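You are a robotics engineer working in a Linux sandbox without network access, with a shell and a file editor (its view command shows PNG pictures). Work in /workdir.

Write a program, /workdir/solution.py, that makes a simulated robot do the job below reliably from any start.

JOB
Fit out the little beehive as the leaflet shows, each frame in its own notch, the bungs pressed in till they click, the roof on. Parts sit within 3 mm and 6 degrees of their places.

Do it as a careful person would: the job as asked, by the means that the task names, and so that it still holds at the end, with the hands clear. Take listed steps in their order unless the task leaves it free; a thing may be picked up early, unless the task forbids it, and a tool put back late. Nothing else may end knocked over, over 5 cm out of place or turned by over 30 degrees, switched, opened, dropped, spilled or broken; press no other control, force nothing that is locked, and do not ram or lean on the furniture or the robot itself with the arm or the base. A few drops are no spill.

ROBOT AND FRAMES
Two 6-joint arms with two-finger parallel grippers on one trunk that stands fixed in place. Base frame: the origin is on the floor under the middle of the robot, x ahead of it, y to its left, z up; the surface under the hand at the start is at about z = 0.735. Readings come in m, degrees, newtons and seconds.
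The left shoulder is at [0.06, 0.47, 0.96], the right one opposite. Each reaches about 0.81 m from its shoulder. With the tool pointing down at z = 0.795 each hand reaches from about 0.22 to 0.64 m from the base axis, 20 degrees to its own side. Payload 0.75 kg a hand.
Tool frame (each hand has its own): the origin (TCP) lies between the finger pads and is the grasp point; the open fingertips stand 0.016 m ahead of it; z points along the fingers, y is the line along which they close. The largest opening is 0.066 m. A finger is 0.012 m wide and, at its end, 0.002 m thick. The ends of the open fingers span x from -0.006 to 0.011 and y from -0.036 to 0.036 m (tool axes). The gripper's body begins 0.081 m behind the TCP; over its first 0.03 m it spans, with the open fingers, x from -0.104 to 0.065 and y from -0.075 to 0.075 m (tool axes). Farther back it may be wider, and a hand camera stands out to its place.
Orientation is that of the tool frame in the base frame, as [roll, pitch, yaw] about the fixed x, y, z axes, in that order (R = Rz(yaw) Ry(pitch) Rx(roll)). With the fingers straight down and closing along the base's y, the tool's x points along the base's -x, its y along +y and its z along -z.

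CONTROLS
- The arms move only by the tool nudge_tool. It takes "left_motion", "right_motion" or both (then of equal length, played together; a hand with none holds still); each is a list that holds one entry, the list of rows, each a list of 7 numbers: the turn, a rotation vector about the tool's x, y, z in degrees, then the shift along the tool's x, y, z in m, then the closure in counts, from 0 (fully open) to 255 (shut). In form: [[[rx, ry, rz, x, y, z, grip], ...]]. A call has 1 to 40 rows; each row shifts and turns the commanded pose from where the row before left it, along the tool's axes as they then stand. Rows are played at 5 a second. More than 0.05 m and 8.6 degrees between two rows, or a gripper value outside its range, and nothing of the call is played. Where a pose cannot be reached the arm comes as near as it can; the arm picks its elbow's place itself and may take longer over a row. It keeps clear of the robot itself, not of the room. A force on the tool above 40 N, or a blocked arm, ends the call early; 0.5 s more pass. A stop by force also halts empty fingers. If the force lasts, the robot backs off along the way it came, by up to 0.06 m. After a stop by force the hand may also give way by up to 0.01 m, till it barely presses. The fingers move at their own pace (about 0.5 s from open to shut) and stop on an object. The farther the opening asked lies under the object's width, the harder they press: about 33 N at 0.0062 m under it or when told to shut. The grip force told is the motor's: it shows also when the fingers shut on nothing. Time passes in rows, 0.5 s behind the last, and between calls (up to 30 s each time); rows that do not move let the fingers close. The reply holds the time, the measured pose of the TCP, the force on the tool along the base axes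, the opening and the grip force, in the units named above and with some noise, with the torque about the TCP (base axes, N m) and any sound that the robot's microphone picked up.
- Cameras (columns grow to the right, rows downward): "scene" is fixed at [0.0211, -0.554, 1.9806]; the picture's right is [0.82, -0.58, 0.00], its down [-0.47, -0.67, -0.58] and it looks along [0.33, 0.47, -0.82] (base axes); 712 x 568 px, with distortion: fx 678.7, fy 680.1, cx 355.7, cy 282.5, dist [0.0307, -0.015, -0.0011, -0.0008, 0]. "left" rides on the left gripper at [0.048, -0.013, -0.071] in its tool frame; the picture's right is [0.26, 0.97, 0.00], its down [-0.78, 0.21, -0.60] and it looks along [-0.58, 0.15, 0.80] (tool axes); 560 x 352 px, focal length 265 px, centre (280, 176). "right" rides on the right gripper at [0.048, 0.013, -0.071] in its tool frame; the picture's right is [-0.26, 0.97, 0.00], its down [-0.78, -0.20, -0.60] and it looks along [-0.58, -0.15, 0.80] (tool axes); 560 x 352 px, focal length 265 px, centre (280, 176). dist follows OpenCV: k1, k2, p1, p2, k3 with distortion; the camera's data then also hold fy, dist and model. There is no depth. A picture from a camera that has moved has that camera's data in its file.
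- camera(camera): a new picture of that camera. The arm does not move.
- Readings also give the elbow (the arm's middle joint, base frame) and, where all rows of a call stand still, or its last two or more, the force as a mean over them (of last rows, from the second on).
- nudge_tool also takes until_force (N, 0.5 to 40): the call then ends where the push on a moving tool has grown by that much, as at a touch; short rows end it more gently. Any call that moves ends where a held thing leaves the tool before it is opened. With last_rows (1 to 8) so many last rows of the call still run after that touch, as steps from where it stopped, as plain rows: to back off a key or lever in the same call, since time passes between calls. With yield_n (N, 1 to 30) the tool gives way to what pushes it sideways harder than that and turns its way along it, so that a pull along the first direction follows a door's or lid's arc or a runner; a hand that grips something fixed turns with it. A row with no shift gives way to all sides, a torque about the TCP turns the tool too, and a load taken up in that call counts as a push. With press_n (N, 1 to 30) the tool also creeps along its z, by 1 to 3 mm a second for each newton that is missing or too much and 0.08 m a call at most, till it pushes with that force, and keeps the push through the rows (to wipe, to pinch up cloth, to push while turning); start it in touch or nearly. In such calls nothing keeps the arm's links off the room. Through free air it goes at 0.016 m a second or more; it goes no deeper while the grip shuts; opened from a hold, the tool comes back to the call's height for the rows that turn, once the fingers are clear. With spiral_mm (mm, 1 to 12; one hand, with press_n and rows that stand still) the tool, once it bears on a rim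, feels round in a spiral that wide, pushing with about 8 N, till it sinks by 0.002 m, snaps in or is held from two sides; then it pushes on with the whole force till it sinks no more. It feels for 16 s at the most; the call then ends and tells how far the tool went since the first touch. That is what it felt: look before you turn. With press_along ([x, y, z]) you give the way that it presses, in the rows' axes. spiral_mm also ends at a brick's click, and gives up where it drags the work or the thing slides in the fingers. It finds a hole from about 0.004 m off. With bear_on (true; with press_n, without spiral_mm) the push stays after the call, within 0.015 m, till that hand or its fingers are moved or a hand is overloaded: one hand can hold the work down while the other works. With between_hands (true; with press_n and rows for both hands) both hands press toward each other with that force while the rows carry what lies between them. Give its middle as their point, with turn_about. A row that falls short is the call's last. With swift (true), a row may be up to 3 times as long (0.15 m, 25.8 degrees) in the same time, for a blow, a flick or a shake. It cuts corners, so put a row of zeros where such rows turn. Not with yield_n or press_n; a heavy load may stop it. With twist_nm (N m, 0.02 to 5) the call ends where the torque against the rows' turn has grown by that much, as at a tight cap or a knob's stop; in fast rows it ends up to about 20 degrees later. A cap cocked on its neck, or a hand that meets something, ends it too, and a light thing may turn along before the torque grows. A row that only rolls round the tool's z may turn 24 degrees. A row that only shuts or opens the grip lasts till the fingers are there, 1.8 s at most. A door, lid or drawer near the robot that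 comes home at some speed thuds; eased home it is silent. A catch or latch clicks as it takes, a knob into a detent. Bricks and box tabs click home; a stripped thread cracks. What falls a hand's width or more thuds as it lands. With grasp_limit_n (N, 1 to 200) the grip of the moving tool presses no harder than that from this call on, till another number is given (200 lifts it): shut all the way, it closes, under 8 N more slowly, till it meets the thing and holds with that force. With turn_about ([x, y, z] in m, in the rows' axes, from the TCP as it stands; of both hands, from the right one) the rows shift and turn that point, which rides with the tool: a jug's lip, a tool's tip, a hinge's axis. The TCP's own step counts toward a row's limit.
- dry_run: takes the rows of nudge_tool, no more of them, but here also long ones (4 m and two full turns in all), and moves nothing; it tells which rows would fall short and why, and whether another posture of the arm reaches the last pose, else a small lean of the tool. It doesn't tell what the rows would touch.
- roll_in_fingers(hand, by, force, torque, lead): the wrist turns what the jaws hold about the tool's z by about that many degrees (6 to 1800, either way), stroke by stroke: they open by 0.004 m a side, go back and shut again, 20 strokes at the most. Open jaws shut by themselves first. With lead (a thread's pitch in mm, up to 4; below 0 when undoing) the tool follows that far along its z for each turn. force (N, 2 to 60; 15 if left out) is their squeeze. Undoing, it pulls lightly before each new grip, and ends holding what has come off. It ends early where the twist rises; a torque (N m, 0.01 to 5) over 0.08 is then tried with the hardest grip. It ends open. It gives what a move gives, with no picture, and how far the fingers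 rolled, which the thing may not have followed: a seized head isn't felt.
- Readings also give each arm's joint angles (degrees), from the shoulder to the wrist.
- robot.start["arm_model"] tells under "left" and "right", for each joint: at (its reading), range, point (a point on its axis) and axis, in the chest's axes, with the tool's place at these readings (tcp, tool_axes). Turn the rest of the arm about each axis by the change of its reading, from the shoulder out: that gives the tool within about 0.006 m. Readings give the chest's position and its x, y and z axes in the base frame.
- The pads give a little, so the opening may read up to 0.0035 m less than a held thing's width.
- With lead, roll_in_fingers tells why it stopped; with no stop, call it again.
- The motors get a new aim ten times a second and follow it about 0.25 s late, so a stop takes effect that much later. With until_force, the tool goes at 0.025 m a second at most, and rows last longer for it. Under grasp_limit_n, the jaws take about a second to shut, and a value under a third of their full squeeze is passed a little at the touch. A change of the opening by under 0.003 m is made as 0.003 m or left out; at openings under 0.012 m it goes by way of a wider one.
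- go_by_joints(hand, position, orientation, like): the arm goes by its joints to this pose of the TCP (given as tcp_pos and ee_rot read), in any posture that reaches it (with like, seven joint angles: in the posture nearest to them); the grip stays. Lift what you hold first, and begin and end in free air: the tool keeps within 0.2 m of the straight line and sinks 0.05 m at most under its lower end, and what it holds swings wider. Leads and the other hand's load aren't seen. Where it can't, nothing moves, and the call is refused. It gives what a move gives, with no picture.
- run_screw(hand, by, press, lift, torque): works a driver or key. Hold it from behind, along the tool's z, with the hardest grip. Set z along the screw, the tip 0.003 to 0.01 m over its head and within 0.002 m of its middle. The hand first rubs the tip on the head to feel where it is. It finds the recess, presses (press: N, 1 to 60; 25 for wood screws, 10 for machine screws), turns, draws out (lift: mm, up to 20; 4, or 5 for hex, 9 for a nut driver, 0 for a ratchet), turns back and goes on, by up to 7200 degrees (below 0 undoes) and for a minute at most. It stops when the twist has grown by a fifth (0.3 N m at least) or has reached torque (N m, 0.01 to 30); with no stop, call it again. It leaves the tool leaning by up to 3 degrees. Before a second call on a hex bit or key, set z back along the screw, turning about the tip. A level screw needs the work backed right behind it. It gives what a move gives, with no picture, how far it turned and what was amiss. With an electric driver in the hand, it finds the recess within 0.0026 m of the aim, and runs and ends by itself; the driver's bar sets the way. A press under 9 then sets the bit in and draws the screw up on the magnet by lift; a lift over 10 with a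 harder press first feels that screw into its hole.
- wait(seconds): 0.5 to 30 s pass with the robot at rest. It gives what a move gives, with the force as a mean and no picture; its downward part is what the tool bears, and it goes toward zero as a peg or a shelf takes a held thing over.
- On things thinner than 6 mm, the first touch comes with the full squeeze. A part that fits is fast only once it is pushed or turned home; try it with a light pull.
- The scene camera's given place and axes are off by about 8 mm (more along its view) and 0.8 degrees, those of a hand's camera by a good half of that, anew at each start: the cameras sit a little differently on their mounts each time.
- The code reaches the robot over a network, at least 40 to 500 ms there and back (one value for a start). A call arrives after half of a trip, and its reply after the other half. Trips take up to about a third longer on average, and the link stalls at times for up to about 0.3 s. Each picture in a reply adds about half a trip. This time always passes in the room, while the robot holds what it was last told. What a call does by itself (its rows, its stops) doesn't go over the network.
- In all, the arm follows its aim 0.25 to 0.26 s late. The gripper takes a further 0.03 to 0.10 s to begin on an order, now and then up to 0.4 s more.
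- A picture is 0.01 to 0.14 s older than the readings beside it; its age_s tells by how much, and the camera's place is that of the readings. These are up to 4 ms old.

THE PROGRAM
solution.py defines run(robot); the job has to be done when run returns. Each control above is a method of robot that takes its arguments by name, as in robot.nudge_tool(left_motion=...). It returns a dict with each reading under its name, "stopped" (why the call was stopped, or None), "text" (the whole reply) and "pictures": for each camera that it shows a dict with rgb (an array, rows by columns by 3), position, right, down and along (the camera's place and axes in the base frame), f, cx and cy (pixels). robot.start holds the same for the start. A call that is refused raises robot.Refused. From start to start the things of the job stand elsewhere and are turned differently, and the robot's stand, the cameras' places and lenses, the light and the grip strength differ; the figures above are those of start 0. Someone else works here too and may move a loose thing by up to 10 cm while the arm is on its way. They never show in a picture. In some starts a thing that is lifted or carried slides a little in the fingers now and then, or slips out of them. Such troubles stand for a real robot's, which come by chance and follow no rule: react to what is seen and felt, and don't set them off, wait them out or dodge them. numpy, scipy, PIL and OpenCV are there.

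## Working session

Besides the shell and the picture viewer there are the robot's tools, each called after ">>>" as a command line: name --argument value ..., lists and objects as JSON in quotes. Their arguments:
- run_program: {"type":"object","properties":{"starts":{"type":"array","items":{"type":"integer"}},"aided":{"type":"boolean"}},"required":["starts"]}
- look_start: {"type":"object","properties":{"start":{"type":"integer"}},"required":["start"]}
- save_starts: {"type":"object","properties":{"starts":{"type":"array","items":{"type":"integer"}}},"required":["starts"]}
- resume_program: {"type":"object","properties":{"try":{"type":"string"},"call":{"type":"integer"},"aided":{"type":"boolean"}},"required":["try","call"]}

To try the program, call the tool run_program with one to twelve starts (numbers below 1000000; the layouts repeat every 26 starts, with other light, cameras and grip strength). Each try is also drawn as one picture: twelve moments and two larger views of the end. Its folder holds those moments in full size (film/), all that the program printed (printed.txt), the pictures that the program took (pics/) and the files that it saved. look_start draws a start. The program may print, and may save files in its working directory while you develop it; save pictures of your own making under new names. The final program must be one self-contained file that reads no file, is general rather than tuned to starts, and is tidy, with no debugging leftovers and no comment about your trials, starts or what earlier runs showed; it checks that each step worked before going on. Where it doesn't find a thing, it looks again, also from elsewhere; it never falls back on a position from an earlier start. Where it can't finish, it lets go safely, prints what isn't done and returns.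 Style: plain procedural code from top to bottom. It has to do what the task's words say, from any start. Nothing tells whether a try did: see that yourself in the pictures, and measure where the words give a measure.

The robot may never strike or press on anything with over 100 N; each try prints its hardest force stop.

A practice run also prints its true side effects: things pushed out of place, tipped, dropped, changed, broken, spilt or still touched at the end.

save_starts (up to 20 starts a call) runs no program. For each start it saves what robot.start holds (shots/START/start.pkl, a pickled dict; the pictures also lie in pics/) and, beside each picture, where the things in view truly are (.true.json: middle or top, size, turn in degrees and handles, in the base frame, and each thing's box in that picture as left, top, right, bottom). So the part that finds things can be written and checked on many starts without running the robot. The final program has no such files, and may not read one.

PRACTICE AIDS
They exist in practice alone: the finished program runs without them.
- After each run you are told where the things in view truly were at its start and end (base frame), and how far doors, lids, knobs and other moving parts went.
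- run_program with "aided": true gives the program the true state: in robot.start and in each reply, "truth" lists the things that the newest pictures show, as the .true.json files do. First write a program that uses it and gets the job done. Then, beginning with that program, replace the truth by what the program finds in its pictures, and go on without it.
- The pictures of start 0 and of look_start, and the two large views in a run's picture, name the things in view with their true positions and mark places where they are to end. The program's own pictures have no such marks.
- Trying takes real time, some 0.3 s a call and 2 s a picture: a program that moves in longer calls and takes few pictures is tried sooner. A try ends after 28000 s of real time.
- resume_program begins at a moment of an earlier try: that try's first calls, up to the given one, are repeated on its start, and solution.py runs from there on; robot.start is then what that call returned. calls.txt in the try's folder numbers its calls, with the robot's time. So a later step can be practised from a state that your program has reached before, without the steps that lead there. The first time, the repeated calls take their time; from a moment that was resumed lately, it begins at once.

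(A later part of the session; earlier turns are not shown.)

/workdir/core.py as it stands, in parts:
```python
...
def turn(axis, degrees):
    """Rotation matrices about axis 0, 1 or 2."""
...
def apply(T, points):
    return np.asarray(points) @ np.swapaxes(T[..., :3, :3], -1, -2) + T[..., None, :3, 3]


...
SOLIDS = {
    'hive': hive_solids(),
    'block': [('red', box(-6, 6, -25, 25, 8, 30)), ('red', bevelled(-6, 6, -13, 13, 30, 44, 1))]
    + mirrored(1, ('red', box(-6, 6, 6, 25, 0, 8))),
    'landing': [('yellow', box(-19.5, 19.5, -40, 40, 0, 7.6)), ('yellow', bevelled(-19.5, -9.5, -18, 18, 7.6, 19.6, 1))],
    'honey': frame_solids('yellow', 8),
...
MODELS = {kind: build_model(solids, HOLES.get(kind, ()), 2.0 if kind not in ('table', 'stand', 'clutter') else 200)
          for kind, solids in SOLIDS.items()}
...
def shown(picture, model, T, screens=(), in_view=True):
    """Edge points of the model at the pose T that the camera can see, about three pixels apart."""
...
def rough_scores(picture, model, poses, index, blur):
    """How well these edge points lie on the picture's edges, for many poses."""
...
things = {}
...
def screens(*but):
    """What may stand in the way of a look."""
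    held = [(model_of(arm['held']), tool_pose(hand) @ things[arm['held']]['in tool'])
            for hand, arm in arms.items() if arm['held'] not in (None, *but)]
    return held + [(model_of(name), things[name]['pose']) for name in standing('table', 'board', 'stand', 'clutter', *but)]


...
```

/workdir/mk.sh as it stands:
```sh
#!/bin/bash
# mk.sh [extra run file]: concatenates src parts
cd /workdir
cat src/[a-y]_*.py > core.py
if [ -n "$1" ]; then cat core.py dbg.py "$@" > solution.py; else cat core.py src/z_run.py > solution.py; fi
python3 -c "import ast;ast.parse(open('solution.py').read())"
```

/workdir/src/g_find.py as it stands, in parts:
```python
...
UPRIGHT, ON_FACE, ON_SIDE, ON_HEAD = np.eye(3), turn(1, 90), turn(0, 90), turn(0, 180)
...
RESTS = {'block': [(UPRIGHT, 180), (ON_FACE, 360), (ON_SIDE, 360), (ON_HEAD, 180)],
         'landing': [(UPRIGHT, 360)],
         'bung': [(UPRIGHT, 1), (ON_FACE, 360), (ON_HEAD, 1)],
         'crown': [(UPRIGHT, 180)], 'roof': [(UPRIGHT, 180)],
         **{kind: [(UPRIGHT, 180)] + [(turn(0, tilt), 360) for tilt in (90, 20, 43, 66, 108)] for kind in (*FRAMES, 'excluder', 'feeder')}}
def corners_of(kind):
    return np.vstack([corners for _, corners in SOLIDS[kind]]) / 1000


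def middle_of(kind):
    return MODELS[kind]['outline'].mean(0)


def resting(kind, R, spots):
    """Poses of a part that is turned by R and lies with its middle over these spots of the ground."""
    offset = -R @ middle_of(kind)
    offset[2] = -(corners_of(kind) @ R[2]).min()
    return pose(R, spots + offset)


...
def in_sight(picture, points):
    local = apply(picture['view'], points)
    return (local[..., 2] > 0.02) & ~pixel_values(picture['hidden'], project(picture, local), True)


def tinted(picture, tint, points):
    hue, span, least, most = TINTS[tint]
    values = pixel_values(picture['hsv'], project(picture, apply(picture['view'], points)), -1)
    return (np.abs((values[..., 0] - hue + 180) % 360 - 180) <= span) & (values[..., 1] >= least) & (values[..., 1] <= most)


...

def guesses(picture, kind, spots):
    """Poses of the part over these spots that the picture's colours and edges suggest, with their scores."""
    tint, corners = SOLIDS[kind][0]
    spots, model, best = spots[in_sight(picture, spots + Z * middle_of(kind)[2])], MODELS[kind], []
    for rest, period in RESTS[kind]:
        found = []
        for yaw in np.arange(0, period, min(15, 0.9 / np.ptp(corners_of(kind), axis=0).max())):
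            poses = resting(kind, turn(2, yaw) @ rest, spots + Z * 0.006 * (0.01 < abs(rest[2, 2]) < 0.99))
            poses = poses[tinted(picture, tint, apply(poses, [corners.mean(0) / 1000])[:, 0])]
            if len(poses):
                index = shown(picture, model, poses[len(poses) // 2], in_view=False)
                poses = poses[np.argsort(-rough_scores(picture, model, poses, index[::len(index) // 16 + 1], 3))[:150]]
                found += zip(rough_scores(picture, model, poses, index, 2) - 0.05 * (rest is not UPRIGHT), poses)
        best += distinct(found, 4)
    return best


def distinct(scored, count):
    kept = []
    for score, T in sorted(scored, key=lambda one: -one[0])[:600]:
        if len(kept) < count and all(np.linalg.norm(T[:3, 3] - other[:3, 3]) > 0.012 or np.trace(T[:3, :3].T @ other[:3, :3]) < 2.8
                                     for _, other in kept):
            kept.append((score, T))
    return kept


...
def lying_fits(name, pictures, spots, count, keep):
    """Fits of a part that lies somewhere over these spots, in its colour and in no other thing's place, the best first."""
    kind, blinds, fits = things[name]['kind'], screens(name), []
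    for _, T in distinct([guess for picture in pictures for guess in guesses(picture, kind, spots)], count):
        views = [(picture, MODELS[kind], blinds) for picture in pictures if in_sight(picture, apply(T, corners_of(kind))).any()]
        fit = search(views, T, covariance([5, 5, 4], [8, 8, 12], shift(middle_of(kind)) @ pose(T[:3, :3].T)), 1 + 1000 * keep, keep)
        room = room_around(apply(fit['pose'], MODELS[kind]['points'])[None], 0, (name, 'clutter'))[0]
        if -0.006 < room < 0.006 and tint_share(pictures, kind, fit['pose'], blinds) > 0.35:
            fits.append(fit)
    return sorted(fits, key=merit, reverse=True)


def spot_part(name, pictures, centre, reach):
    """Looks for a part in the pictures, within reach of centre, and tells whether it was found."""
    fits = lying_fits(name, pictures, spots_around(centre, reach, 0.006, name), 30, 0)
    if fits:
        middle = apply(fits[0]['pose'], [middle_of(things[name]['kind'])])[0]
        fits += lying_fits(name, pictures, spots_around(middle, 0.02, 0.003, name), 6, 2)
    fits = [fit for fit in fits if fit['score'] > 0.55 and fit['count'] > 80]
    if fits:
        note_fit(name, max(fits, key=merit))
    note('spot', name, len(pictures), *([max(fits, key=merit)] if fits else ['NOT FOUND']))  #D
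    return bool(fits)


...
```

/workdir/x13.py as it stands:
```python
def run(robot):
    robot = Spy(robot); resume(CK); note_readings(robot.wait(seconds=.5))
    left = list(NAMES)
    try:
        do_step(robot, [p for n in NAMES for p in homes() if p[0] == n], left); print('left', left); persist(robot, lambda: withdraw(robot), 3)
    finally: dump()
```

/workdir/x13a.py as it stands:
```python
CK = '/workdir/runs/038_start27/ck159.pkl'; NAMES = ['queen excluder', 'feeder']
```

```bash
cd /workdir && python3 - <<'E'
s=open('src/g_find.py').read()
a=s.index('def guesses'); b=s.index('def distinct')
s=s[:a]+'''def guesses(picture, kind, rest, period, spots):
    """Poses of a part that rests in this way over these spots, as the picture's colours and edges suggest, with their scores."""
    tint, corners = SOLIDS[kind][0]
    propped = 0.006 * Z * (0.01 < abs(rest[2, 2]) < 0.99)
    spots, model, found = spots[in_sight(picture, spots + Z * middle_of(kind)[2])] + propped, MODELS[kind], []
    for yaw in np.arange(0, period, min(15, 0.9 / np.ptp(corners_of(kind), axis=0).max())):
        poses = resting(kind, turn(2, yaw) @ rest, spots)
        poses = poses[tinted(picture, tint, apply(poses, [corners.mean(0) / 1000])[:, 0])]
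        if len(poses):
            index = shown(picture, model, poses[len(poses) // 2], in_view=False)
            poses = poses[np.argsort(-rough_scores(picture, model, poses, index[::len(index) // 16 + 1], 3))[:150]]
            found += zip(rough_scores(picture, model, poses, index, 2), poses)
    return distinct(found, 4)


'''+s[b:]
a="""    kind, blinds, fits = things[name]['kind'], screens(name), []
    for _, T in distinct([guess for picture in pictures for guess in guesses(picture, kind, spots)], count):
"""
assert a in s
s=s.replace(a,"""    kind, blinds, starts, fits = things[name]['kind'], screens(name), [], []
    for rest, period in RESTS[kind]:
        found = [guess for picture in pictures for guess in guesses(picture, kind, rest, period, spots)]
        starts += distinct(found, count if rest is UPRIGHT else count // 2)
    for _, T in starts:
""")
s=s.replace("0.006, name), 30, 0)","0.006, name), 24, 0)").replace("0.003, name), 6, 2)","0.003, name), 4, 2)")
open('src/g_find.py','w').write(s)
E
./mk.sh x13.py x13a.py; (python3 t51.py all "019*" > v/b1.txt 2>&1 &) ; timeout 560 python3 t51.py all "032*,033*" > v/b2.txt 2>&1; cat v/b1.txt v/b2.txt | awk '/NOT FOUND/ || $5>2.5' | cut -c1-200; wc -l v/b1.txt v/b2.txt
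```

```text
019_start0 roof 8s err 2.8 tilt 1/[0] | good ['0.75 n1535 t1.00 up1.0'] bad ['0.32 n1041 t0.24 up1.0']
019_start17 roof 15s err 2.9 tilt 1/[0] | good ['0.75 n1387 t0.97 up1.0'] bad ['0.57 n1399 t0.94 up1.0']
032_start2 crown 10s err 3.2 tilt 0/[0] | good ['0.82 n2511 t0.95 up1.0'] bad ['0.60 n2498 t0.90 up1.0']
032_start2 landing 2s err 3.4 tilt 8/[8] | good ['0.76 n251 t0.91 up1.0'] bad ['0.68 n114 t0.00 up1.0']
032_start2 block 7s err 2.7 tilt 0/[0] | good ['0.75 n273 t0.97 up1.0'] bad ['0.43 n300 t0.94 up1.0']
033_start0 roof 8s err 2.7 tilt 0/[0] | good ['0.61 n2015 t1.00 up1.0'] bad ['0.50 n2061 t1.00 up1.0']
033_start2 roof 8s err 2.7 tilt 0/[0] | good ['0.77 n1940 t1.00 up1.0'] bad ['0.62 n1871 t1.00 up1.0']
033_start2 crown 13s err 3.2 tilt 0/[0] | good ['0.82 n2507 t0.95 up1.0'] bad ['0.59 n2516 t0.90 up1.0']
033_start2 landing 3s err 3.7 tilt 8/[8] | good ['0.74 n261 t0.91 up1.0'] bad ['0.61 n125 t0.00 up1.0']
033_start2 block 8s err 2.6 tilt 0/[0] | good ['0.75 n276 t0.96 up1.0'] bad ['0.43 n260 t0.96 up1.0']
   71 v/b1.txt
   56 v/b2.txt
  127 total
```

```bash
cd /workdir && ls && cat mk.sh && wc -l src/* && ls runs | tail -20 && cat x13.py x13a.py xr.py
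```

```text
bundle.py
core.py
dbg.py
dyn.py
dyn2.py
dyn3.py
ev.py
explore_head.py
fing.py
head2.py
head3.py
k0.py
kin.py
mk.sh
models.py
mont.py
pfit.py
pics
plot.py
runs
shots
show.py
solution.py
src
start0
t1.py
t10.py
t11.py
t12.py
t13.py
t14.py
t15.py
t16.py
t17.py
t18.py
t19.py
t2.py
t20.py
t21.py
t22.py
t23.py
t24.py
t25.py
t26.py
t27.py
t28.py
t3.py
t30.py
t31.py
t32.py
t33.py
t34.py
t35.py
t36.py
t37.py
t38.py
t4.py
t40.py
t41.py
t42.py
t43.py
t44.py
t45.py
t46.py
t47.py
t48.py
t49.py
t5.py
t50.py
t51.py
t52.py
t53.py
t54.py
t55.py
t56.py
t57.py
t58.py
t59.py
t6.py
t60.py
t7.py
t8.py
t9.py
tr.py
truth.py
v
vis.py
vw.py
x1.py
x10.py
x11.py
x12.py
x13.py
x13a.py
x2.py
x3.py
x4.py
x5.py
x6.py
x7.py
x8.py
x9.py
xr.py
zoom.py
#!/bin/bash
# mk.sh [extra run file]: concatenates src parts
cd /workdir
cat src/[a-y]_*.py > core.py
if [ -n "$1" ]; then cat core.py dbg.py "$@" > solution.py; else cat core.py src/z_run.py > solution.py; fi
python3 -c "import ast;ast.parse(open('solution.py').read())"
   87 src/a_geo.py
  156 src/b_models.py
  167 src/c_vision.py
  169 src/d_arm.py
  134 src/e_space.py
  153 src/f_look.py
  283 src/g_find.py
  223 src/h_plan.py
  316 src/i_move.py
  142 src/j_job.py
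 1830 total
034_start0
034_start2
034_start3
034_start9
035_start9
036_start9
037_start10
037_start13
037_start14
037_start17
037_start20
037_start21
037_start23
037_start5
037_start6
037_start8
038_start26
038_start27
038_start29
038_start35
def run(robot):
    robot = Spy(robot); resume(CK); note_readings(robot.wait(seconds=.5))
    left = list(NAMES)
    try:
        do_step(robot, [p for n in NAMES for p in homes() if p[0] == n], left); print('left', left); persist(robot, lambda: withdraw(robot), 3)
    finally: dump()
CK = '/workdir/runs/038_start27/ck159.pkl'; NAMES = ['queen excluder', 'feeder']
_run = run
def run(robot):
    try: _run(Spy(robot))
    finally: dump()
```

```bash
cd /workdir && cat src/j_job.py && cat dbg.py ev.py
```

```text
# ---------------------------------------------------------------- the job

def is_home(name, home):
    """Whether a part sits in its place; for a bung, whether it stands in its hole. No part can sink below its seat."""
    kind = things[name]['kind']
    offsets = inverse(berth_pose(home)) @ things[name]['pose'] @ likenesses(kind, 1)
    miss = apply(offsets[0], [middle_of(kind)])[0] - middle_of(kind)
    aside, angle = np.hypot(*miss[:2]), apart(np.eye(4), offsets)[1].min()
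    if np.linalg.norm(miss) < 0.02: note('MISS', name, miss * 1000, angle)  #D
    if kind == 'bung':
        return aside < 0.004 and abs(miss[2]) < 0.01 and angle < 20
    return np.hypot(aside, 0.85 * max(miss[2], 0)) < (0.0025 if kind in ('crown', 'roof') else 0.003) and miss[2] > -0.007 and angle < 5


def holder():
    return next((hand for hand, arm in arms.items() if arm['held']), None)


def handiest(hand, places):
    """The place that suits the present grip best, or None if it allows none of them."""
    costs = [way_in(hand, place)[0] for place in places]
    return places[np.argmin(costs)] if np.isfinite(costs).any() else None


def set_down(robot, hand, planned, home):
    """Puts the held part in the planned place if its grip allows, or else finds another place or another grip for it."""
    name = arms[hand]['held']
    place = (planned and handiest(hand, [planned])) or handiest(hand, [home]) or handiest(hand, spare_places(name))
    if place:
        put(robot, hand, place)
    elif not hand_over(robot, hand, home):
        lay_aside(robot, hand)


def lay_aside(robot, hand):
    """Lowers the held part onto a free spot of the table, in whatever way the grip allows, and lets it go."""
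    name = arms[hand]['held']
    place = handiest(hand, table_places(name, True))
    if place is None:
        raise Trouble('the %s cannot be put down with this grip' % name)
    put(robot, hand, place)


def recover(robot):
    """After a step that went wrong: notes a part that has slipped out, and draws the hands back from what they are near."""
    note_readings(robot.wait(seconds=1))
    for hand in sorted(HANDS, key=lambda hand: hand == holder()):
        arm, name = arms[hand], arms[hand]['held']
        if name:
            T = tool_pose(hand) @ things[name]['in tool']
            things[name].update(pose=T, last=T[:3, 3])
            if arm['width'] < 0.003:
                print('The %s slipped out of the fingers.' % name)
                things[name]['pose'] = arm['held'] = None
        for _ in range(7):
            if clearance(hand, arm['q'][None])[0] > 0.012:
                break
            if joint_room(joints_for(hand, shift(0.02 * Z) @ tool_pose(hand))) > 0:
                lift(robot, hand, 0.02)
            else:
                follow(robot, hand, eased(arm['q'], raised(hand, arm['q'], 0.02), hand), True)


def persist(robot, step, tries):
    """Repeats a step till it tells that its work is done, with a recovery after each trouble."""
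    troubled = False
    for _ in range(tries):
        try:
            if troubled:
                recover(robot)
            troubled = False
            if step():
                return True
        except (Trouble, robot.Refused) as trouble:
            print('Trying again: %s.' % trouble)
            note('TROUBLE', trouble)  #D
            troubled = True
    return False


def advance(robot, name, home):
    """Makes the next move with a part, and tells whether the part is seen to be in its place."""
    planned = None
    if not holder():
        confirm(robot, name)
        if things[name]['on hive'] and not is_home(name, home):
            confirm(robot, name)
        if is_home(name, home):
            return things[name]['kind'] != 'bung' or press_home(robot, name, home)
        move = plan_move(name, home)
        planned = move['place']
        take(robot, name, **move)
    set_down(robot, holder(), planned, home)
    return False


def get_ready(robot):
    for hand in HANDS:
        park(robot, hand)
    picture = find_hive(robot)
    for hand in HANDS:
        calibrate_arm(robot, hand)
        park(robot, hand)
    for name, kind, _ in sum(leaflet(), []):
        put_thing(name, kind, None)
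    survey(robot, picture)
    return True


def withdraw(robot):
    """Lays aside what a hand still holds and takes both hands clear."""
    if holder():
        recover(robot)
    if holder():
        lay_aside(robot, holder())
    for hand in HANDS:
        park(robot, hand)
    return True


def do_step(robot, parts, left):
    """Fits the parts of one step; one that gives too much trouble waits till the others are out of its way."""
    for name, _, home in 3 * parts:
        if name in left and not holder():
            if persist(robot, lambda: advance(robot, name, home), 10):
                left.remove(name)
                checkpoint()  #D
            else:
                persist(robot, lambda: withdraw(robot), 3)
    return not any(name in left for name, _, _ in parts)


def run(robot):
    start_arms(robot)
    left = [name for name, _, _ in sum(leaflet(), [])]
    if persist(robot, lambda: get_ready(robot), 3):
        checkpoint()  #D
        for parts in leaflet():
            if not do_step(robot, parts, left):
                break
    persist(robot, lambda: withdraw(robot), 3)
    print('Not done: %s.' % ', '.join(left) if left else 'The hive is fitted out.')
# ---- debugging aids (not in the final program)
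import pickle, time, os
np.set_printoptions(precision=2, suppress=True, linewidth=220)
LOG = []
def short(v):
    if isinstance(v, dict) and 'score' in v: return 'score %.2f n %d strain %.1f at %s' % (v['score'], v['count'], v['strain'], short(v['pose']))
    if isinstance(v, np.ndarray) and v.shape == (4, 4): return str(np.r_[v[:3, 3] * 1000, Rotation.from_matrix(v[:3, :3]).as_euler('xyz', degrees=True)].round(1))
    if isinstance(v, float): return '%.4g' % v
    return str(v)
CLOCK = {'t': 0, 'calls': 0}
def say(*a):
    with open('notes.txt', 'a') as f: print(*a, file=f)
def note(*a): say('[%d %.0fs]' % (CLOCK['calls'], CLOCK['t']), *map(short, a))
def draw(picture, items, scale=2, flip=True):
    im = cv2.resize((255 * (picture['rgb'][..., ::-1] / 255.) ** 0.75).astype(np.uint8), None, fx=scale, fy=scale, interpolation=cv2.INTER_CUBIC)
    for k, (M, T) in enumerate(items):
        i = shown(picture, M, T, [it for m, it in enumerate(items) if m != k])
        for u in (project(picture, apply(picture['view'] @ T, M['points'][i])) + 0.5) * scale - 0.5:
            cv2.circle(im, (int(u[0] * 16), int(u[1] * 16)), 9, (255, 0, 255), -1, cv2.LINE_AA, 4)
    return im[::-1, ::-1].copy() if flip and 'q' in picture else im
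PICS = []
class Spy:
    def __init__(s, robot): s.robot, s.start, s.Refused = robot, robot.start, robot.Refused
    def __getattr__(s, name):
        def call(**k):
            r = getattr(s.robot, name)(**k); CLOCK['calls'] += 1; CLOCK['t'] = r.get('t', CLOCK['t']); CLOCK['last'] = r
            if name == 'nudge_tool': LOG.append(dict(call=CLOCK['calls'], k=k, r={a: b for a, b in r.items() if a not in ('pictures', 'truth')}, before={h: (a['q'].copy(), a['command'].copy()) for h, a in arms.items()}))
            if r.get('truth'): CLOCK['truth'] = r['truth']
            if r.get('stopped') or 'short' in r.get('text', ''): note('STOP', r.get('stopped'), [l for l in r['text'].split('\n') if 'short' in l])
            return r
        return call
_photograph = photograph
def photograph(robot, camera):
    p = _photograph(robot, camera); p['camera'] = camera; p['call'] = CLOCK['calls']; p['truth'] = CLOCK['last'].get('truth')
    p['things'] = {k: dict(v) for k, v in things.items()}; p['arms'] = {k: dict(v, **{'open view': None}) for k, v in arms.items()}; p['tag'] = CLOCK.get('tag')
    PICS.append({k: v for k, v in p.items() if k not in ('light', 'hidden', 'hsv')}); return p
def dump():
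    pickle.dump(dict(pics=[{k: v for k, v in p.items() if isinstance(k, str) and k not in ('light', 'hidden', 'hsv')} for p in PICS], things=things, arms={k: dict(v, **{'open view': None}) for k, v in arms.items()}, log=LOG), open('log.pkl', 'wb'))
def load(path):
    D = pickle.load(open(path, 'rb')); things.clear(); things.update(D['things']); arms.clear(); arms.update(D['arms'])
    if len(D['pics']) < 20: D['pics'] = [ready(p) for p in D['pics']]
    return D
def ready(p):
    p = dict(develop(p), view=p['view']); a = p['arms']
    if 'q' in p:
        p['hidden'] = mask_of(p, finger_solids(p['width']), inverse(a[p['camera']]['camera'] @ p['view']))
    keep = dict(arms); arms.update(a)
    for h in HANDS:
        if h != p['camera'] and (a[h]['held'] or p['camera'] == 'scene'): p['hidden'] |= mask_of(p, finger_solids(a[h]['width']) + HAND_BODY, tool_pose(h))
    arms.update(keep)
    return p
def restore(p):
    things.clear(); things.update({k: dict(v) for k, v in p['things'].items()}); arms.clear(); arms.update({k: dict(v) for k, v in p['arms'].items()})
TRACE = []
def trace():
    say('   lower', ' | '.join('%.1f %.1f %.1f r%.1f o%.0f f%.0f' % tuple(t) for t in (TRACE if len(TRACE) < 9 else TRACE[:2] + TRACE[-6:])), '(%d)' % len(TRACE)); TRACE.clear()
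def checkpoint():
    slim = {h: dict(a, **{'open view': {k: v for k, v in a['open view'].items() if k in ('f', 'cx', 'cy', 'hidden', 'rgb')}}) for h, a in arms.items()}
    pickle.dump(dict(things=things, arms=slim, scene=scene), open('ck%d.pkl' % CLOCK['calls'], 'wb')); note('CHECKPOINT')
def resume(path):
    D = pickle.load(open(path, 'rb')); things.update(D['things']); arms.update(D['arms']); scene.update(D['scene']); CLOCK['calls'] = int(path.split('ck')[-1][:-4])
def homes(): return sum(leaflet(), [])
# per-run summary: troubles, attempts, own misses and (aided) true misses
import sys,re,glob,pickle,os,numpy as np
np.set_printoptions(precision=1,suppress=True,linewidth=220)
PL={'entrance block':[(-72.55,0,788)],'landing board':[(-105,0,765.6)],'honey frame':[(0,97,814.2),(0,-39,814.2)],'foundation frame':[(0,63,814.2),(0,-5,814.2)],'brood frame':[(0,29,814.2)],'queen excluder':[(0,-66,811.2)],'frame feeder':[(0,-95,812.9)],'crown board':[(0,0,871.8)],'feed hole bung':[(0,69.5,871),(0,-69.5,871)],'hive roof':[(0,0,883)]}
for d in sorted(sum((glob.glob('runs/'+a+'*') for a in sys.argv[1:]),[])):
    L=open(d+'/notes.txt').read().split('\n')
    print('==',d,L[-2][:14])
    print('  attempts',' '.join('%s:%s'%(re.search(r'seated (.*) drop',l).group(1).replace(' ','')[:7],l.split()[-1]) for l in L if ' seated ' in l),'| presses',sum('] press' in l for l in L))
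    for l in L:
        if re.search('TROUBLE|STOP|GONE|NOT FOUND|HIVE MOVED',l): print('  ',l[:130])
    M={}
    for l in L:
        m=re.search(r'MISS (.*) \[(.*)\] (.*)',l)
        if m: M[m.group(1)]=(np.array(m.group(2).split(),float),float(m.group(3)))
    print('  own ',' '.join('%s %.1f/%.0f'%(k.replace(' ','')[:7],np.linalg.norm(v[0]),v[1]) for k,v in M.items() if 'bung' not in k))
    if not os.path.exists(d+'/log.pkl'): continue
    last={}
    for p in pickle.load(open(d+'/log.pkl','rb'))['pics']:
        h=[t for t in p['truth'] or [] if t['name']=='mating hive box']
        if not h: continue
        a=np.radians(h[0]['yaw']+90); R=np.array([[np.cos(a),np.sin(a),0],[-np.sin(a),np.cos(a),0],[0,0,1]])
        for t in p['truth']:
            for k,place in enumerate(PL.get(t['name'],[])):
                e=R@(np.array(t['centre'])-[*h[0]['centre'][:2],0])*1000-[29.1,0,0]-place
                if np.linalg.norm(e)<15: last[t['name'][:7]+str(k)]=(e,t['tilt'],(t['yaw']-h[0]['yaw']+90)%180-90)
    if last: print('  true',' '.join('%s %.1f/%d/%d'%(k,np.linalg.norm(e),t,y*('feed h' not in k))+(str(e) if np.linalg.norm(e)>2.2 else '') for k,(e,t,y) in last.items()))
```

>>> resume_program --try "038_start27" --call 159 --aided true

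```text
start 27: the program ran to its end; ended at 801 s after 162 calls; force stops 0; side effects: none; picture: runs/039_start27/film.png
truly, at the start (base frame, m): mating hive box middle [0.526, 0.065, 0.802], turned -90.0 degrees; honey frame middle [0.633, 0.408, 0.785], turned -90.0 degrees; foundation frame middle [0.633, 0.252, 0.785], turned -90.0 degrees; brood frame middle [0.633, 0.46, 0.785], turned -90.0 degrees; foundation frame middle [0.633, 0.304, 0.785], turned -90.0 degrees; honey frame middle [0.633, 0.356, 0.785], turned -90.0 degrees; queen excluder middle [0.455, -0.12, 0.787], turned -90.0 degrees; frame feeder middle [0.455, -0.185, 0.786], turned -90.0 degrees; landing board middle [0.42, -0.31, 0.754], turned -90.0 degrees; entrance block middle [0.49, -0.32, 0.766], turned -90.0 degrees; crown board middle [0.404, 0.314, 0.756], turned -15.0 degrees; hive roof middle [0.673, -0.271, 0.773], turned 2.0 degrees; feed hole bung middle [0.485, -0.25, 0.755], turned -90.0 degrees; feed hole bung middle [0.425, -0.25, 0.755], turned -90.0 degrees; hive parts board middle [0.545, 0.065, 0.745], turned -90.0 degrees
truly, at the end (base frame, m): mating hive box middle [0.524, 0.063, 0.802], turned -89.0 degrees; honey frame middle [0.633, 0.408, 0.785], turned -90.0 degrees; foundation frame middle [0.633, 0.252, 0.785], turned -90.0 degrees; brood frame middle [0.633, 0.46, 0.785], turned -90.0 degrees; foundation frame middle [0.553, 0.126, 0.814], turned -89.0 degrees; honey frame middle [0.633, 0.356, 0.785], turned -90.0 degrees; queen excluder middle [0.554, -0.002, 0.811], turned 91.0 degrees; frame feeder middle [0.555, -0.031, 0.813], turned -89.0 degrees; landing board middle [0.42, -0.31, 0.754], turned -90.0 degrees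; entrance block middle [0.49, -0.32, 0.766], turned -90.0 degrees; crown board middle [0.404, 0.314, 0.756], turned -15.0 degrees; hive roof middle [0.673, -0.271, 0.773], turned 2.0 degrees; feed hole bung middle [0.485, -0.25, 0.755], turned -90.0 degrees; feed hole bung middle [0.425, -0.25, 0.755], turned -90.0 degrees
Trying again: neither hand can get at the queen excluder.
left []
```

```bash
cd /workdir && cat src/a_geo.py src/b_models.py src/c_vision.py
```

```text
"""Fits out the little beehive with two arms, guided by the cameras.

Every thing of the kit is a set of convex solids whose edges are fitted to the pictures. The hive
serves to calibrate both arms; then each part is found, gripped, measured in the fingers, put in
its place and checked there. Lengths are in m, those of the solids in mm, angles in degrees.
"""
import itertools

import cv2
import numpy as np
from scipy.optimize import lsq_linear
from scipy.spatial import ConvexHull, KDTree
from scipy.spatial.transform import Rotation

random = np.random.default_rng(1)
X, Y, Z = np.eye(3)


# ---------------------------------------------------------------- poses

def turn(axis, degrees):
    """Rotation matrices about axis 0, 1 or 2."""
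    angle = np.radians(degrees)
    i, j = (axis + 1) % 3, (axis + 2) % 3
    R = np.zeros(np.shape(angle) + (3, 3))
    R[..., axis, axis] = 1
    R[..., i, i] = R[..., j, j] = np.cos(angle)
    R[..., j, i], R[..., i, j] = np.sin(angle), -np.sin(angle)
    return R


def pose(R=np.eye(3), p=(0, 0, 0)):
    T = np.zeros(np.broadcast_shapes(R.shape[:-2], np.shape(p)[:-1]) + (4, 4))
    T[..., :3, :3], T[..., :3, 3], T[..., 3, 3] = R, p, 1
    return T


def shift(p):
    return pose(p=p)


def inverse(T):
    R = np.swapaxes(T[..., :3, :3], -1, -2)
    return pose(R, -(R @ T[..., :3, 3:])[..., 0])


def apply(T, points):
    return np.asarray(points) @ np.swapaxes(T[..., :3, :3], -1, -2) + T[..., None, :3, 3]


def as_pose(step):
    """The pose of a step: a shift and a rotation vector in radians."""
    return pose(Rotation.from_rotvec(step[..., 3:]).as_matrix(), step[..., :3])


def as_step(T):
    return np.concatenate([T[..., :3, 3], Rotation.from_matrix(T[..., :3, :3]).as_rotvec()], -1)


def adjoint(T):
    """Carries a small step in the frame T over into the frame that T is given in."""
    R = T[:3, :3]
    return np.block([[R, np.cross(T[:3, 3], R.T).T], [0 * R, R]])


def spread(mm, degrees):
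    """Standard deviations of a step."""
    return np.r_[np.broadcast_to(mm, 3) / 1000, np.radians(np.broadcast_to(degrees, 3))]


def covariance(mm, degrees, frame=np.eye(4)):
    """Covariance of a step whose deviations are given in another frame."""
    root = adjoint(frame) * spread(mm, degrees)
    return root @ root.T


def between(start, end, count):
    """Poses along the straight way from start to end, the start left out."""
    return start @ as_pose(np.linspace(0, 1, count + 1)[1:, None] * as_step(inverse(start) @ end))


def apart(A, B):
    """Distance and angle between two poses."""
    step = as_step(inverse(A) @ B)
    return np.linalg.norm(step[..., :3], axis=-1), np.degrees(np.linalg.norm(step[..., 3:], axis=-1))


# ---------------------------------------------------------------- shapes of the kit

def box(x0, x1, y0, y1, z0, z1):
    return np.array([[x, y, z] for x in (x0, x1) for y in (y0, y1) for z in (z0, z1)], float)


def bevelled(x0, x1, y0, y1, z0, z1, by):
    return np.vstack([box(x0, x1, y0, y1, z0, z1 - by), box(x0 + by, x1 - by, y0 + by, y1 - by, z0, z1)])


def rounded(x0, x1, y0, y1, z0, z1, by):
    return np.vstack([box(x0, x1, y0 + by, y1 - by, z0 + by, z1 - by), box(x0 + by, x1 - by, y0, y1, z0 + by, z1 - by),
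                      box(x0 + by, x1 - by, y0 + by, y1 - by, z0, z1)])


def ring(x, y, z, radius, count=24):
    angle = np.arange(count) * 2 * np.pi / count
    return np.c_[x + radius * np.cos(angle), y + radius * np.sin(angle), np.full(count, z)]


def turned(x, y, profile, count=24):
    return np.vstack([ring(x, y, z, radius, count) for z, radius in profile])


def mirrored(axis, *solids):
    flip = 1 - 2 * np.eye(3)[axis]
    return list(solids) + [(stuff, corners * flip) for stuff, corners in solids]


NOTCHES = [(97, 19.1), (63, 19.1), (29, 19.1), (-5, 19.1), (-39, 19.1), (-66, 11.1), (-95, 15.1)]


def hive_solids():
    """The hive: x leads from its entrance to its back, z up from its feet."""
    solids = [('teal', box(-66, 66, -127, 127, 13.6, 23.4)), ('teal', rounded(-85, -60, -40.2, 40.2, 12, 21.8, 2)),
              ('black', box(-66.3, -66, -20, 20, 21.8, 33.8))]
    solids += mirrored(0, ('teal', box(59.9, 66, -114.9, 114.9, 23.4, 116.1)),
                       ('wood', box(49.8, 59.9, -114.9, 114.9, 23.4, 98.9)))
    solids += mirrored(1, ('teal', box(-66, 66, 114.9, 127, 23.4, 116.1)),
                       ('metal', box(-81.6, -66, 25.8, 31, 21.8, 39.8)),
                       ('metal', box(-81.6, -79.1, 18, 25.8, 21.8, 39.8)),
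                       ('wood', rounded(-124.2, -60, 19.9, 36.2, 2, 11.8, 2)),
                       ('peg', turned(-101, 28, [(11.8, 2.9), (23.8, 2.9), (24.9, 2)], 12)),
                       *mirrored(0, ('wood', box(48, 62.5, 100.5, 116.8, 0, 13.6))))
    edges = [114.9] + [y + side * width / 2 for y, width in NOTCHES for side in (1, -1)] + [-114.9]
    for high, low in zip(edges[::2], edges[1::2]):
        crest = box(49.8, 59.9, low + (low > -114), high - (high < 114), 115, 117)
        solids += mirrored(0, ('wood', np.vstack([box(49.8, 59.9, low, high, 98.9, 115), crest])))
    return solids


def frame_solids(bar, comb):
    return [(bar, box(-59, 59, -9, 9, 71, 82)), ('comb', box(-39, 39, -comb, comb, 7, 71)),
            ('wood', box(-39, 39, -8, 8, 0, 7))] + mirrored(0, ('wood', box(39, 45.5, -8, 8, 0, 71)))


def holder_solids(x, y, height):
    return (mirrored(1, ('holder', box(-x, x, y - 3.3, y, 0, height)))
            + mirrored(0, ('holder', box(x - 3.3, x, 3.3 - y, y - 3.3, 0, height))))


def finger_solids(width):
    """The fingers in the tool's frame: a wedge, a bulge and a base each."""
    wedge = np.array([[8, 0.36, 16.2], [-1.55, 0.1, 15.6], [8, 1.85, 16.2], [-1.55, 1.6, 15.6],
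                      [21, 7, -47], [-27.5, 7.2, -57], [21, 28.8, -47], [-27.5, 33, -57]])
    bulge = turned(14.5, -51.4, [(7.8, 12.9), (25, 12.9)], 16)[:, [0, 2, 1]]
    aside = Y * width * 500
    return mirrored(1, ('wedge', wedge + aside), ('bulge', bulge + aside), ('base', box(-25, 24, 8, 25, -68, -54) + aside))


HAND_BODY = [('rail', box(-27, 30, -75, 75, -111, -81)), ('motor', box(-30, 30, -25, 25, -215, -111)),
             ('bracket', box(-65, -30, -14, 14, -135, -112)), ('camera', box(30, 65, -25, 25, -90, -62)),
             ('block', apply(pose(turn(1, 25), [-82.5, 0, -104.6]), box(-22, 22, -22, 22, -30, 0)))]
SOLIDS = {
    'hive': hive_solids(),
    'block': [('red', box(-6, 6, -25, 25, 8, 30)), ('red', bevelled(-6, 6, -13, 13, 30, 44, 1))]
    + mirrored(1, ('red', box(-6, 6, 6, 25, 0, 8))),
    'landing': [('yellow', box(-19.5, 19.5, -40, 40, 0, 7.6)), ('yellow', bevelled(-19.5, -9.5, -18, 18, 7.6, 19.6, 1))],
    'honey': frame_solids('yellow', 8),
    'brood': frame_solids('brown', 8),
    'foundation': frame_solids('white', 1.5),
    'excluder': [('metal', box(-59, 59, -5, 5, 76.5, 87)), ('metal', box(-42.3, 42.3, -3, 3, 0, 8))]
    + mirrored(0, ('metal', box(42.3, 48.2, -3, 3, 0, 76.5))),
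    'feeder': [('green', box(-59, 59, -7, 7, 73.3, 84))] + mirrored(1, ('green', box(-46.8, 46.8, 13.8, 17, 0, 72.2)))
    + mirrored(0, ('green', box(43.6, 46.8, -13.8, 13.8, 0, 72.2))) + [('green', box(-43.6, 43.6, -13.8, 13.8, 0, 3.2))],
    'crown': [('wood', box(-66, 66, -127, 127, 3.9, 10.6)), ('wood', box(-57.6, 57.6, -7, 7, 10.6, 27.8))]
    + mirrored(0, ('wood', box(57.6, 66, -127, 127, 10.6, 30)))
    + mirrored(1, ('wood', box(-57.6, 57.6, 118.4, 127, 10.6, 30)), ('wood', box(-47.5, 47.5, 94, 113, 0, 3.9))),
    'bung': [('black', turned(0, 0, [(7, 14), (20.8, 14), (22, 12.8)])), ('cork', turned(0, 0, [(0, 7.5), (1.5, 9), (7, 9)]))],
    'roof': [('teal', bevelled(-8, 8, -45, 45, 38.3, 58.2, 1.5)), ('tin', box(-75.7, 75.7, -136.7, 136.7, 33, 38.3)),
             ('teal', box(-75.7, 75.7, -136.7, 136.7, 0, 33))],
    'frame holder': holder_solids(50, 12.8, 12),
    'excluder holder': holder_solids(51.6, 6.6, 10),
    'board': [('grey', box(-175, 155, -440, 440, -9, 0))],
    'table': [('wood', box(-2000, 2000, -2000, 2000, -500, -9))],
    'stand': [('black', box(-500, 180, -650, 650, 0, 840))],
    'leaflet': [('paper', box(0, 150, -235, 235, 0, 305))],
    'clutter': [('any', box(-400, 300, -700, 700, 0, 95))],
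}
HOLES = {'landing': [ring(4, y, 7.6, 3.55, 16) for y in (-28, 28)], 'crown': [ring(0, y, 10.6, 9.4) for y in (-69.5, 69.5)]}


def build_model(solids, holes=(), gap=2.0):
    """Points along those edges of the solids that can show, and the solids' bounding planes."""
    planes, edges = [], [(a, b, Z, Z, -1) for hole in holes for a, b in zip(hole, np.roll(hole, 1, 0))]
    for number, (_, corners) in enumerate(solids):
        hull = ConvexHull(corners)
        faces = hull.equations
        planes.append(faces[np.unique(faces.round(4) + 0.0, axis=0, return_index=True)[1]])
        for face, neighbours in enumerate(hull.neighbors):
            for corner, other in enumerate(neighbours):
                if other > face and faces[face, :3] @ faces[other, :3] < 0.9999:
                    ends = corners[np.delete(hull.simplices[face], corner)]
                    edges.append((*ends, faces[face, :3], faces[other, :3], number))
    start, end, first, second, solid = map(np.array, zip(*edges))
    length = np.linalg.norm(end - start, axis=1)
    count = np.maximum(1, np.round(length / gap)).astype(int)
    edge = np.repeat(np.arange(len(edges)), count)
    points = start[edge] + (end - start)[edge] * np.concatenate([(np.arange(n) + 0.5) / n for n in count])[:, None]
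    first, second, solid = first[edge], second[edge], solid[edge]
    most = max(map(len, planes))
    planes = np.array([np.resize(faces, (most, 4)) for faces in planes])

    # An edge is gone where a solid of the same stuff continues one of its faces, or where it is buried.
    ways = np.array([first - second, second - first, first + second])
    inside = np.array([(planes[..., :3] @ (points + 0.2 * way).T + planes[..., 3:]).max(1) < 0 for way in ways])
    inside &= np.arange(len(solids))[:, None] != solid
    beside = np.where(inside.any(1), inside.argmax(1), -1)
    filled = (beside >= 0).sum(0)
    stuff = np.array([name for name, _ in solids] + ['hole'])
    keep = (solid < 0) | (filled % 2 == 0) | ((filled == 1) & (stuff[beside[:2].max(0)] != stuff[solid]))
    outward = ways[np.where(beside[2] < 0, 2, np.where(beside[0] < 0, 0, 1)), np.arange(len(points))]
    samples = dict(points=points / 1000, along=((end - start) / count[:, None])[edge] / 1000, outward=outward / 4000,
                   first=first, second=second, stuff=stuff[solid], convex=(filled == 0) & (solid >= 0),
                   smooth=(solid >= 0) & ((first * second).sum(1) > 0.85))
    boxes = np.array([[corners.min(0), corners.max(0)] for _, corners in solids]) / 1000
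    return dict({key: value[keep] for key, value in samples.items()}, planes=planes * [1, 1, 1, 0.001], boxes=boxes,
                outline=box(*np.c_[boxes[:, 0].min(0), boxes[:, 1].max(0)].ravel()))


def surface_points(solids, gap):
    """The solids' corners, and points on their faces about gap apart."""
    points = []
    for _, corners in solids:
        triangles = corners[ConvexHull(corners).simplices]
        count = int(2 * np.ptp(corners, axis=0).max() / gap) + 1
        shares = np.array([(i, j, count - i - j) for i in range(count + 1) for j in range(count + 1 - i)]) / count
        dense = np.vstack([corners, *(shares @ triangles)])
        points += [corners[::len(corners) // 12 + 1], dense[np.unique(np.round(dense / gap), axis=0, return_index=True)[1]]]
    return np.unique(np.vstack(points), axis=0) / 1000


MODELS = {kind: build_model(solids, HOLES.get(kind, ()), 2.0 if kind not in ('table', 'stand', 'clutter') else 200)
          for kind, solids in SOLIDS.items()}


# ---------------------------------------------------------------- fitting shapes to pictures

def project(picture, points):
    """Pixels of points that are given in the camera's frame."""
    depth = np.maximum(points[..., 2], 1e-3)
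    x, y = points[..., 0] / depth, points[..., 1] / depth
    if picture.get('dist') is not None:
        k1, k2, p1, p2 = picture['dist'][:4]
        r = np.minimum(x * x + y * y, 1)
        radial = 1 + k1 * r + k2 * r * r
        x, y = x * radial + 2 * p1 * x * y + p2 * (r + 2 * x * x), y * radial + p1 * (r + 2 * y * y) + 2 * p2 * x * y
    return np.stack([picture['f'] * x + picture['cx'], (picture.get('fy') or picture['f']) * y + picture['cy']], -1) - 0.5


def pixel_values(image, pixels, outside):
    column, row = np.moveaxis(np.round(pixels).astype(int), -1, 0)
    height, width = image.shape[:2]
    values = image[np.clip(row, 0, height - 1), np.clip(column, 0, width - 1)]
    values[(column < 2) | (column > width - 3) | (row < 2) | (row > height - 3)] = outside
    return values


def develop(shot):
    """A picture of the robot with what the fitting needs; 'view' takes points into the camera's frame."""
    axes = Rotation.from_matrix(np.array([shot['right'], shot['down'], shot['along']], float).T).as_matrix()
    return dict(shot, view=inverse(pose(axes, shot['position'])), hidden=np.zeros(shot['rgb'].shape[:2], bool),
                light=cv2.GaussianBlur(shot['rgb'].astype(np.float32) + 30, (0, 0), 0.7),
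                hsv=cv2.cvtColor(cv2.GaussianBlur(shot['rgb'].astype(np.float32), (0, 0), 1), cv2.COLOR_RGB2HSV))


def mask_of(picture, solids, T):
    """The pixels that solids at the pose T cover."""
    mask = np.zeros(picture['rgb'].shape[:2], np.uint8)
    for _, corners in solids:
        local = apply(picture['view'] @ T, corners / 1000)
        if local[:, 2].max() > 0.01:
            cv2.fillConvexPoly(mask, cv2.convexHull(np.clip(project(picture, local), -9000, 9000).round().astype(np.int32)), 1)
    return cv2.dilate(mask, np.ones((5, 5), np.uint8)) > 0


def free_share(model, eye, points):
    """How much of each line of sight from eye to the points is free of the model's solids."""
    if len(points) > 3000:
        return np.concatenate([free_share(model, eye, half) for half in np.array_split(points, 2)])
    planes = model['planes'].astype(np.float32)
    height = (planes[..., :3] @ eye.astype(np.float32) + planes[..., 3])[..., None]
    rise = planes[..., :3] @ (points - eye).T.astype(np.float32)
    crossing = -height / np.where(rise == 0, np.float32(1e-12), rise)
    entry = np.where(rise < 0, crossing, 0).max(1)
    return np.where(entry < np.where(rise >= 0, crossing, 1).min(1), entry, 1).min(0)


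def unscreened(eye, points, screens):
    """Which of the points can be seen from eye past the screens (model, pose)."""
    seen = np.ones(len(points), bool)
    for model, T in screens:
        seen[seen] = free_share(model, apply(inverse(T), [eye])[0], apply(inverse(T), points[seen])) == 1
    return seen


def shown(picture, model, T, screens=(), in_view=True):
    """Edge points of the model at the pose T that the camera can see, about three pixels apart."""
    local = picture['view'] @ T
    eye = inverse(local)[:3, 3]
    points = apply(local, model['points'])
    pixels = project(picture, points)
    first, second = (((eye - model['points']) * model[face]).sum(1) > 0 for face in ('first', 'second'))
    good = (points[:, 2] > 0.015) & (~model['smooth'] | (first != second)) & (first | second | ~model['convex'])
    if in_view:
        good &= ~pixel_values(picture['hidden'], pixels, True)
    index = np.flatnonzero(good)
    size = np.linalg.norm(project(picture, points[index] + model['along'][index] @ local[:3, :3].T) - pixels[index], axis=1)
    index = index[np.diff(np.floor(np.cumsum(np.minimum(size / 3, 1))), prepend=0) > 0]
    lifted = apply(T, model['points'][index] + model['outward'][index])
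    index = index[unscreened(inverse(picture['view'])[:3, 3], lifted, [(model, T), *screens])]

    # An edge that shows close behind a nearer one would be mistaken for it.
    pairs = index[KDTree(pixels[index]).query_pairs(4, output_type='ndarray')]
    depth = points[pairs, 2]
    return np.setdiff1d(index, pairs[depth > depth[:, ::-1] * (1 + 12 / picture['f'])])


def edge_offsets(picture, model, T, index, reach):
    """For each edge point: pixels to the nearest edge of the picture, its strength, how a step of T moves the point,
    and the variance of the offset, which counts in that real edges are rounded."""
    local = picture['view'] @ T
    points = apply(local, model['points'][index])
    pixels = project(picture, points)
    tangent = project(picture, points + 0.1 * model['along'][index] @ local[:3, :3].T) - pixels
    tangent /= np.linalg.norm(tangent, axis=1, keepdims=True) + 1e-12
    normal = np.c_[-tangent[:, 1], tangent[:, 0]]
    slope = np.c_[normal, -(normal * points[:, :2]).sum(1) / points[:, 2]] * (picture['f'] / points[:, 2:]) @ local[:3, :3]
    ticks = np.arange(-reach - 1, reach + 1.01, 0.5)
    line = pixels[:, None] + ticks[:, None] * normal[:, None]
    profile = sum(cv2.remap(picture['light'], (line + side * tangent[:, None]).astype(np.float32), None, cv2.INTER_LINEAR,
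                            borderMode=cv2.BORDER_REPLICATE) for side in (-1.2, 0, 1.2))
    contrast = np.linalg.norm((profile[:, 2:] - profile[:, :-2]) / profile.mean(1, keepdims=True), axis=2)
    before, here, after, ticks = contrast[:, :-2], contrast[:, 1:-1], contrast[:, 2:], ticks[2:-2]
    peak = (here >= before) & (here > after) & (here > 0.03) & ~pixel_values(picture['hidden'], line[:, 2:-2], True)
    merit = peak * np.sqrt(np.minimum(here, 0.6)) * np.exp(-0.5 * (ticks / (0.6 * reach)) ** 2)
    best = np.arange(len(index)), merit.argmax(1)
    found = merit[best] > 0
    offset = ticks[best[1]] + 0.25 * (before - after)[best] / np.minimum((before - 2 * here + after)[best], -1e-6)
    return (found * offset, found * np.minimum(here[best] / 0.15, 1), np.c_[slope, np.cross(model['points'][index], slope)],
            reach ** 2 / 2 + (0.0015 * picture['f'] / points[:, 2]) ** 2)


def refine(views, T, expected, doubt, reaches=(8, 5, 3, 2, 2)):
    """Fits a pose to the edges in views (picture, model, screens), given what was expected and with what covariance."""
    prior = np.linalg.inv(doubt)
    for number, reach in enumerate(reaches):
        if number % 2 == 0:
            indices = [shown(picture, model, T, screens) for picture, model, screens in views]
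        found = [edge_offsets(picture, model, T, index, reach) for (picture, model, _), index in zip(views, indices) if len(index)]
        if not found:
            return dict(pose=expected, doubt=doubt, score=0.0, count=0, strain=0.0)
        offset, strength, jacobian, variance = map(np.concatenate, zip(*found))
        away, step = as_step(inverse(expected) @ T), np.zeros(6)
        for scale in (0.5, 0.5, 0.3, 0.3):
            weight = strength / (1 + ((offset - jacobian @ step) / (scale * reach)) ** 2) ** 2 / variance
            information = jacobian.T * weight @ jacobian + prior
            step = np.linalg.solve(information, jacobian.T * weight @ offset - prior @ away)
        T = T @ as_pose(step)
    score = np.mean(strength * np.exp(-0.5 * ((offset - jacobian @ step) / 0.8) ** 2))
    return dict(pose=T, doubt=np.linalg.inv(information), score=score, count=len(offset), strain=(away + step) @ prior @ (away + step))


def edge_maps(picture, blur):
    """How near each pixel lies to an edge, for each of twelve directions."""
    if ('edges', blur) not in picture:
        across, down = (cv2.Sobel(np.log(picture['light']), -1, *way) / 8 for way in ((1, 0), (0, 1)))
        a, b, c = (across * across).sum(2), (down * down).sum(2), (across * down).sum(2)
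        strength, angle = np.clip((np.sqrt(a + b) - 0.02) / 0.1, 0, 1) * ~picture['hidden'], np.arctan2(2 * c, a - b)
        disc = cv2.getStructuringElement(cv2.MORPH_ELLIPSE, (2 * blur + 1, 2 * blur + 1))
        maps = [cv2.GaussianBlur(strength * np.maximum(np.cos(angle - k * np.float32(np.pi / 6)), 0) ** 6, (0, 0), 0.8) for k in range(12)]
        maps = np.dstack([cv2.GaussianBlur(cv2.dilate(one, disc), (0, 0), 0.6 * blur) for one in maps])
        maps[picture['hidden']] = maps[:2] = maps[-2:] = maps[:, :2] = maps[:, -2:] = 0.2
        picture['edges', blur] = (250 * maps).astype(np.uint8)
    return picture['edges', blur]


def rough_scores(picture, model, poses, index, blur):
    """How well these edge points lie on the picture's edges, for many poses."""
    maps, scores = edge_maps(picture, blur), []
    index = index[::len(index) // 90 + 1]
    for first in range(0, len(poses), 4000):
        local = (picture['view'] @ poses[first:first + 4000]).astype(np.float32)
        pixels = project(picture, apply(local, model['points'][index].astype(np.float32)))
        tangent = project(picture, apply(local, (model['points'] + model['along'])[index].astype(np.float32))) - pixels
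        direction = np.round(np.arctan2(tangent[..., 0], -tangent[..., 1]) * (12 / np.pi)).astype(int) % 12
        column, row = (np.clip(pixels[..., k] + 0.5, 0, maps.shape[1 - k] - 1).astype(int) for k in (0, 1))
        scores.append(maps[row, column, direction].sum(1) / 250 / max(len(index), 1))
    return np.concatenate(scores)


def merit(fit):
    return (fit['score'] - 0.3) * fit['count'] - fit['strain'] / 2


def search(views, expected, doubt, tries=3000, keep=5):
    """Like refine, but it first tries many poses that the covariance allows."""
    poses = expected @ as_pose(random.normal(size=(tries, 6)) @ np.linalg.cholesky(doubt).T)
    scores = sum(rough_scores(picture, model, poses, shown(picture, model, expected, screens), 4) for picture, model, screens in views)
    starts = [expected, *poses[np.argsort(-scores)[:keep]]]
    return max((refine(views, start, expected, doubt, (10, 8, 5, 3, 2, 2)) for start in starts), key=merit)
```

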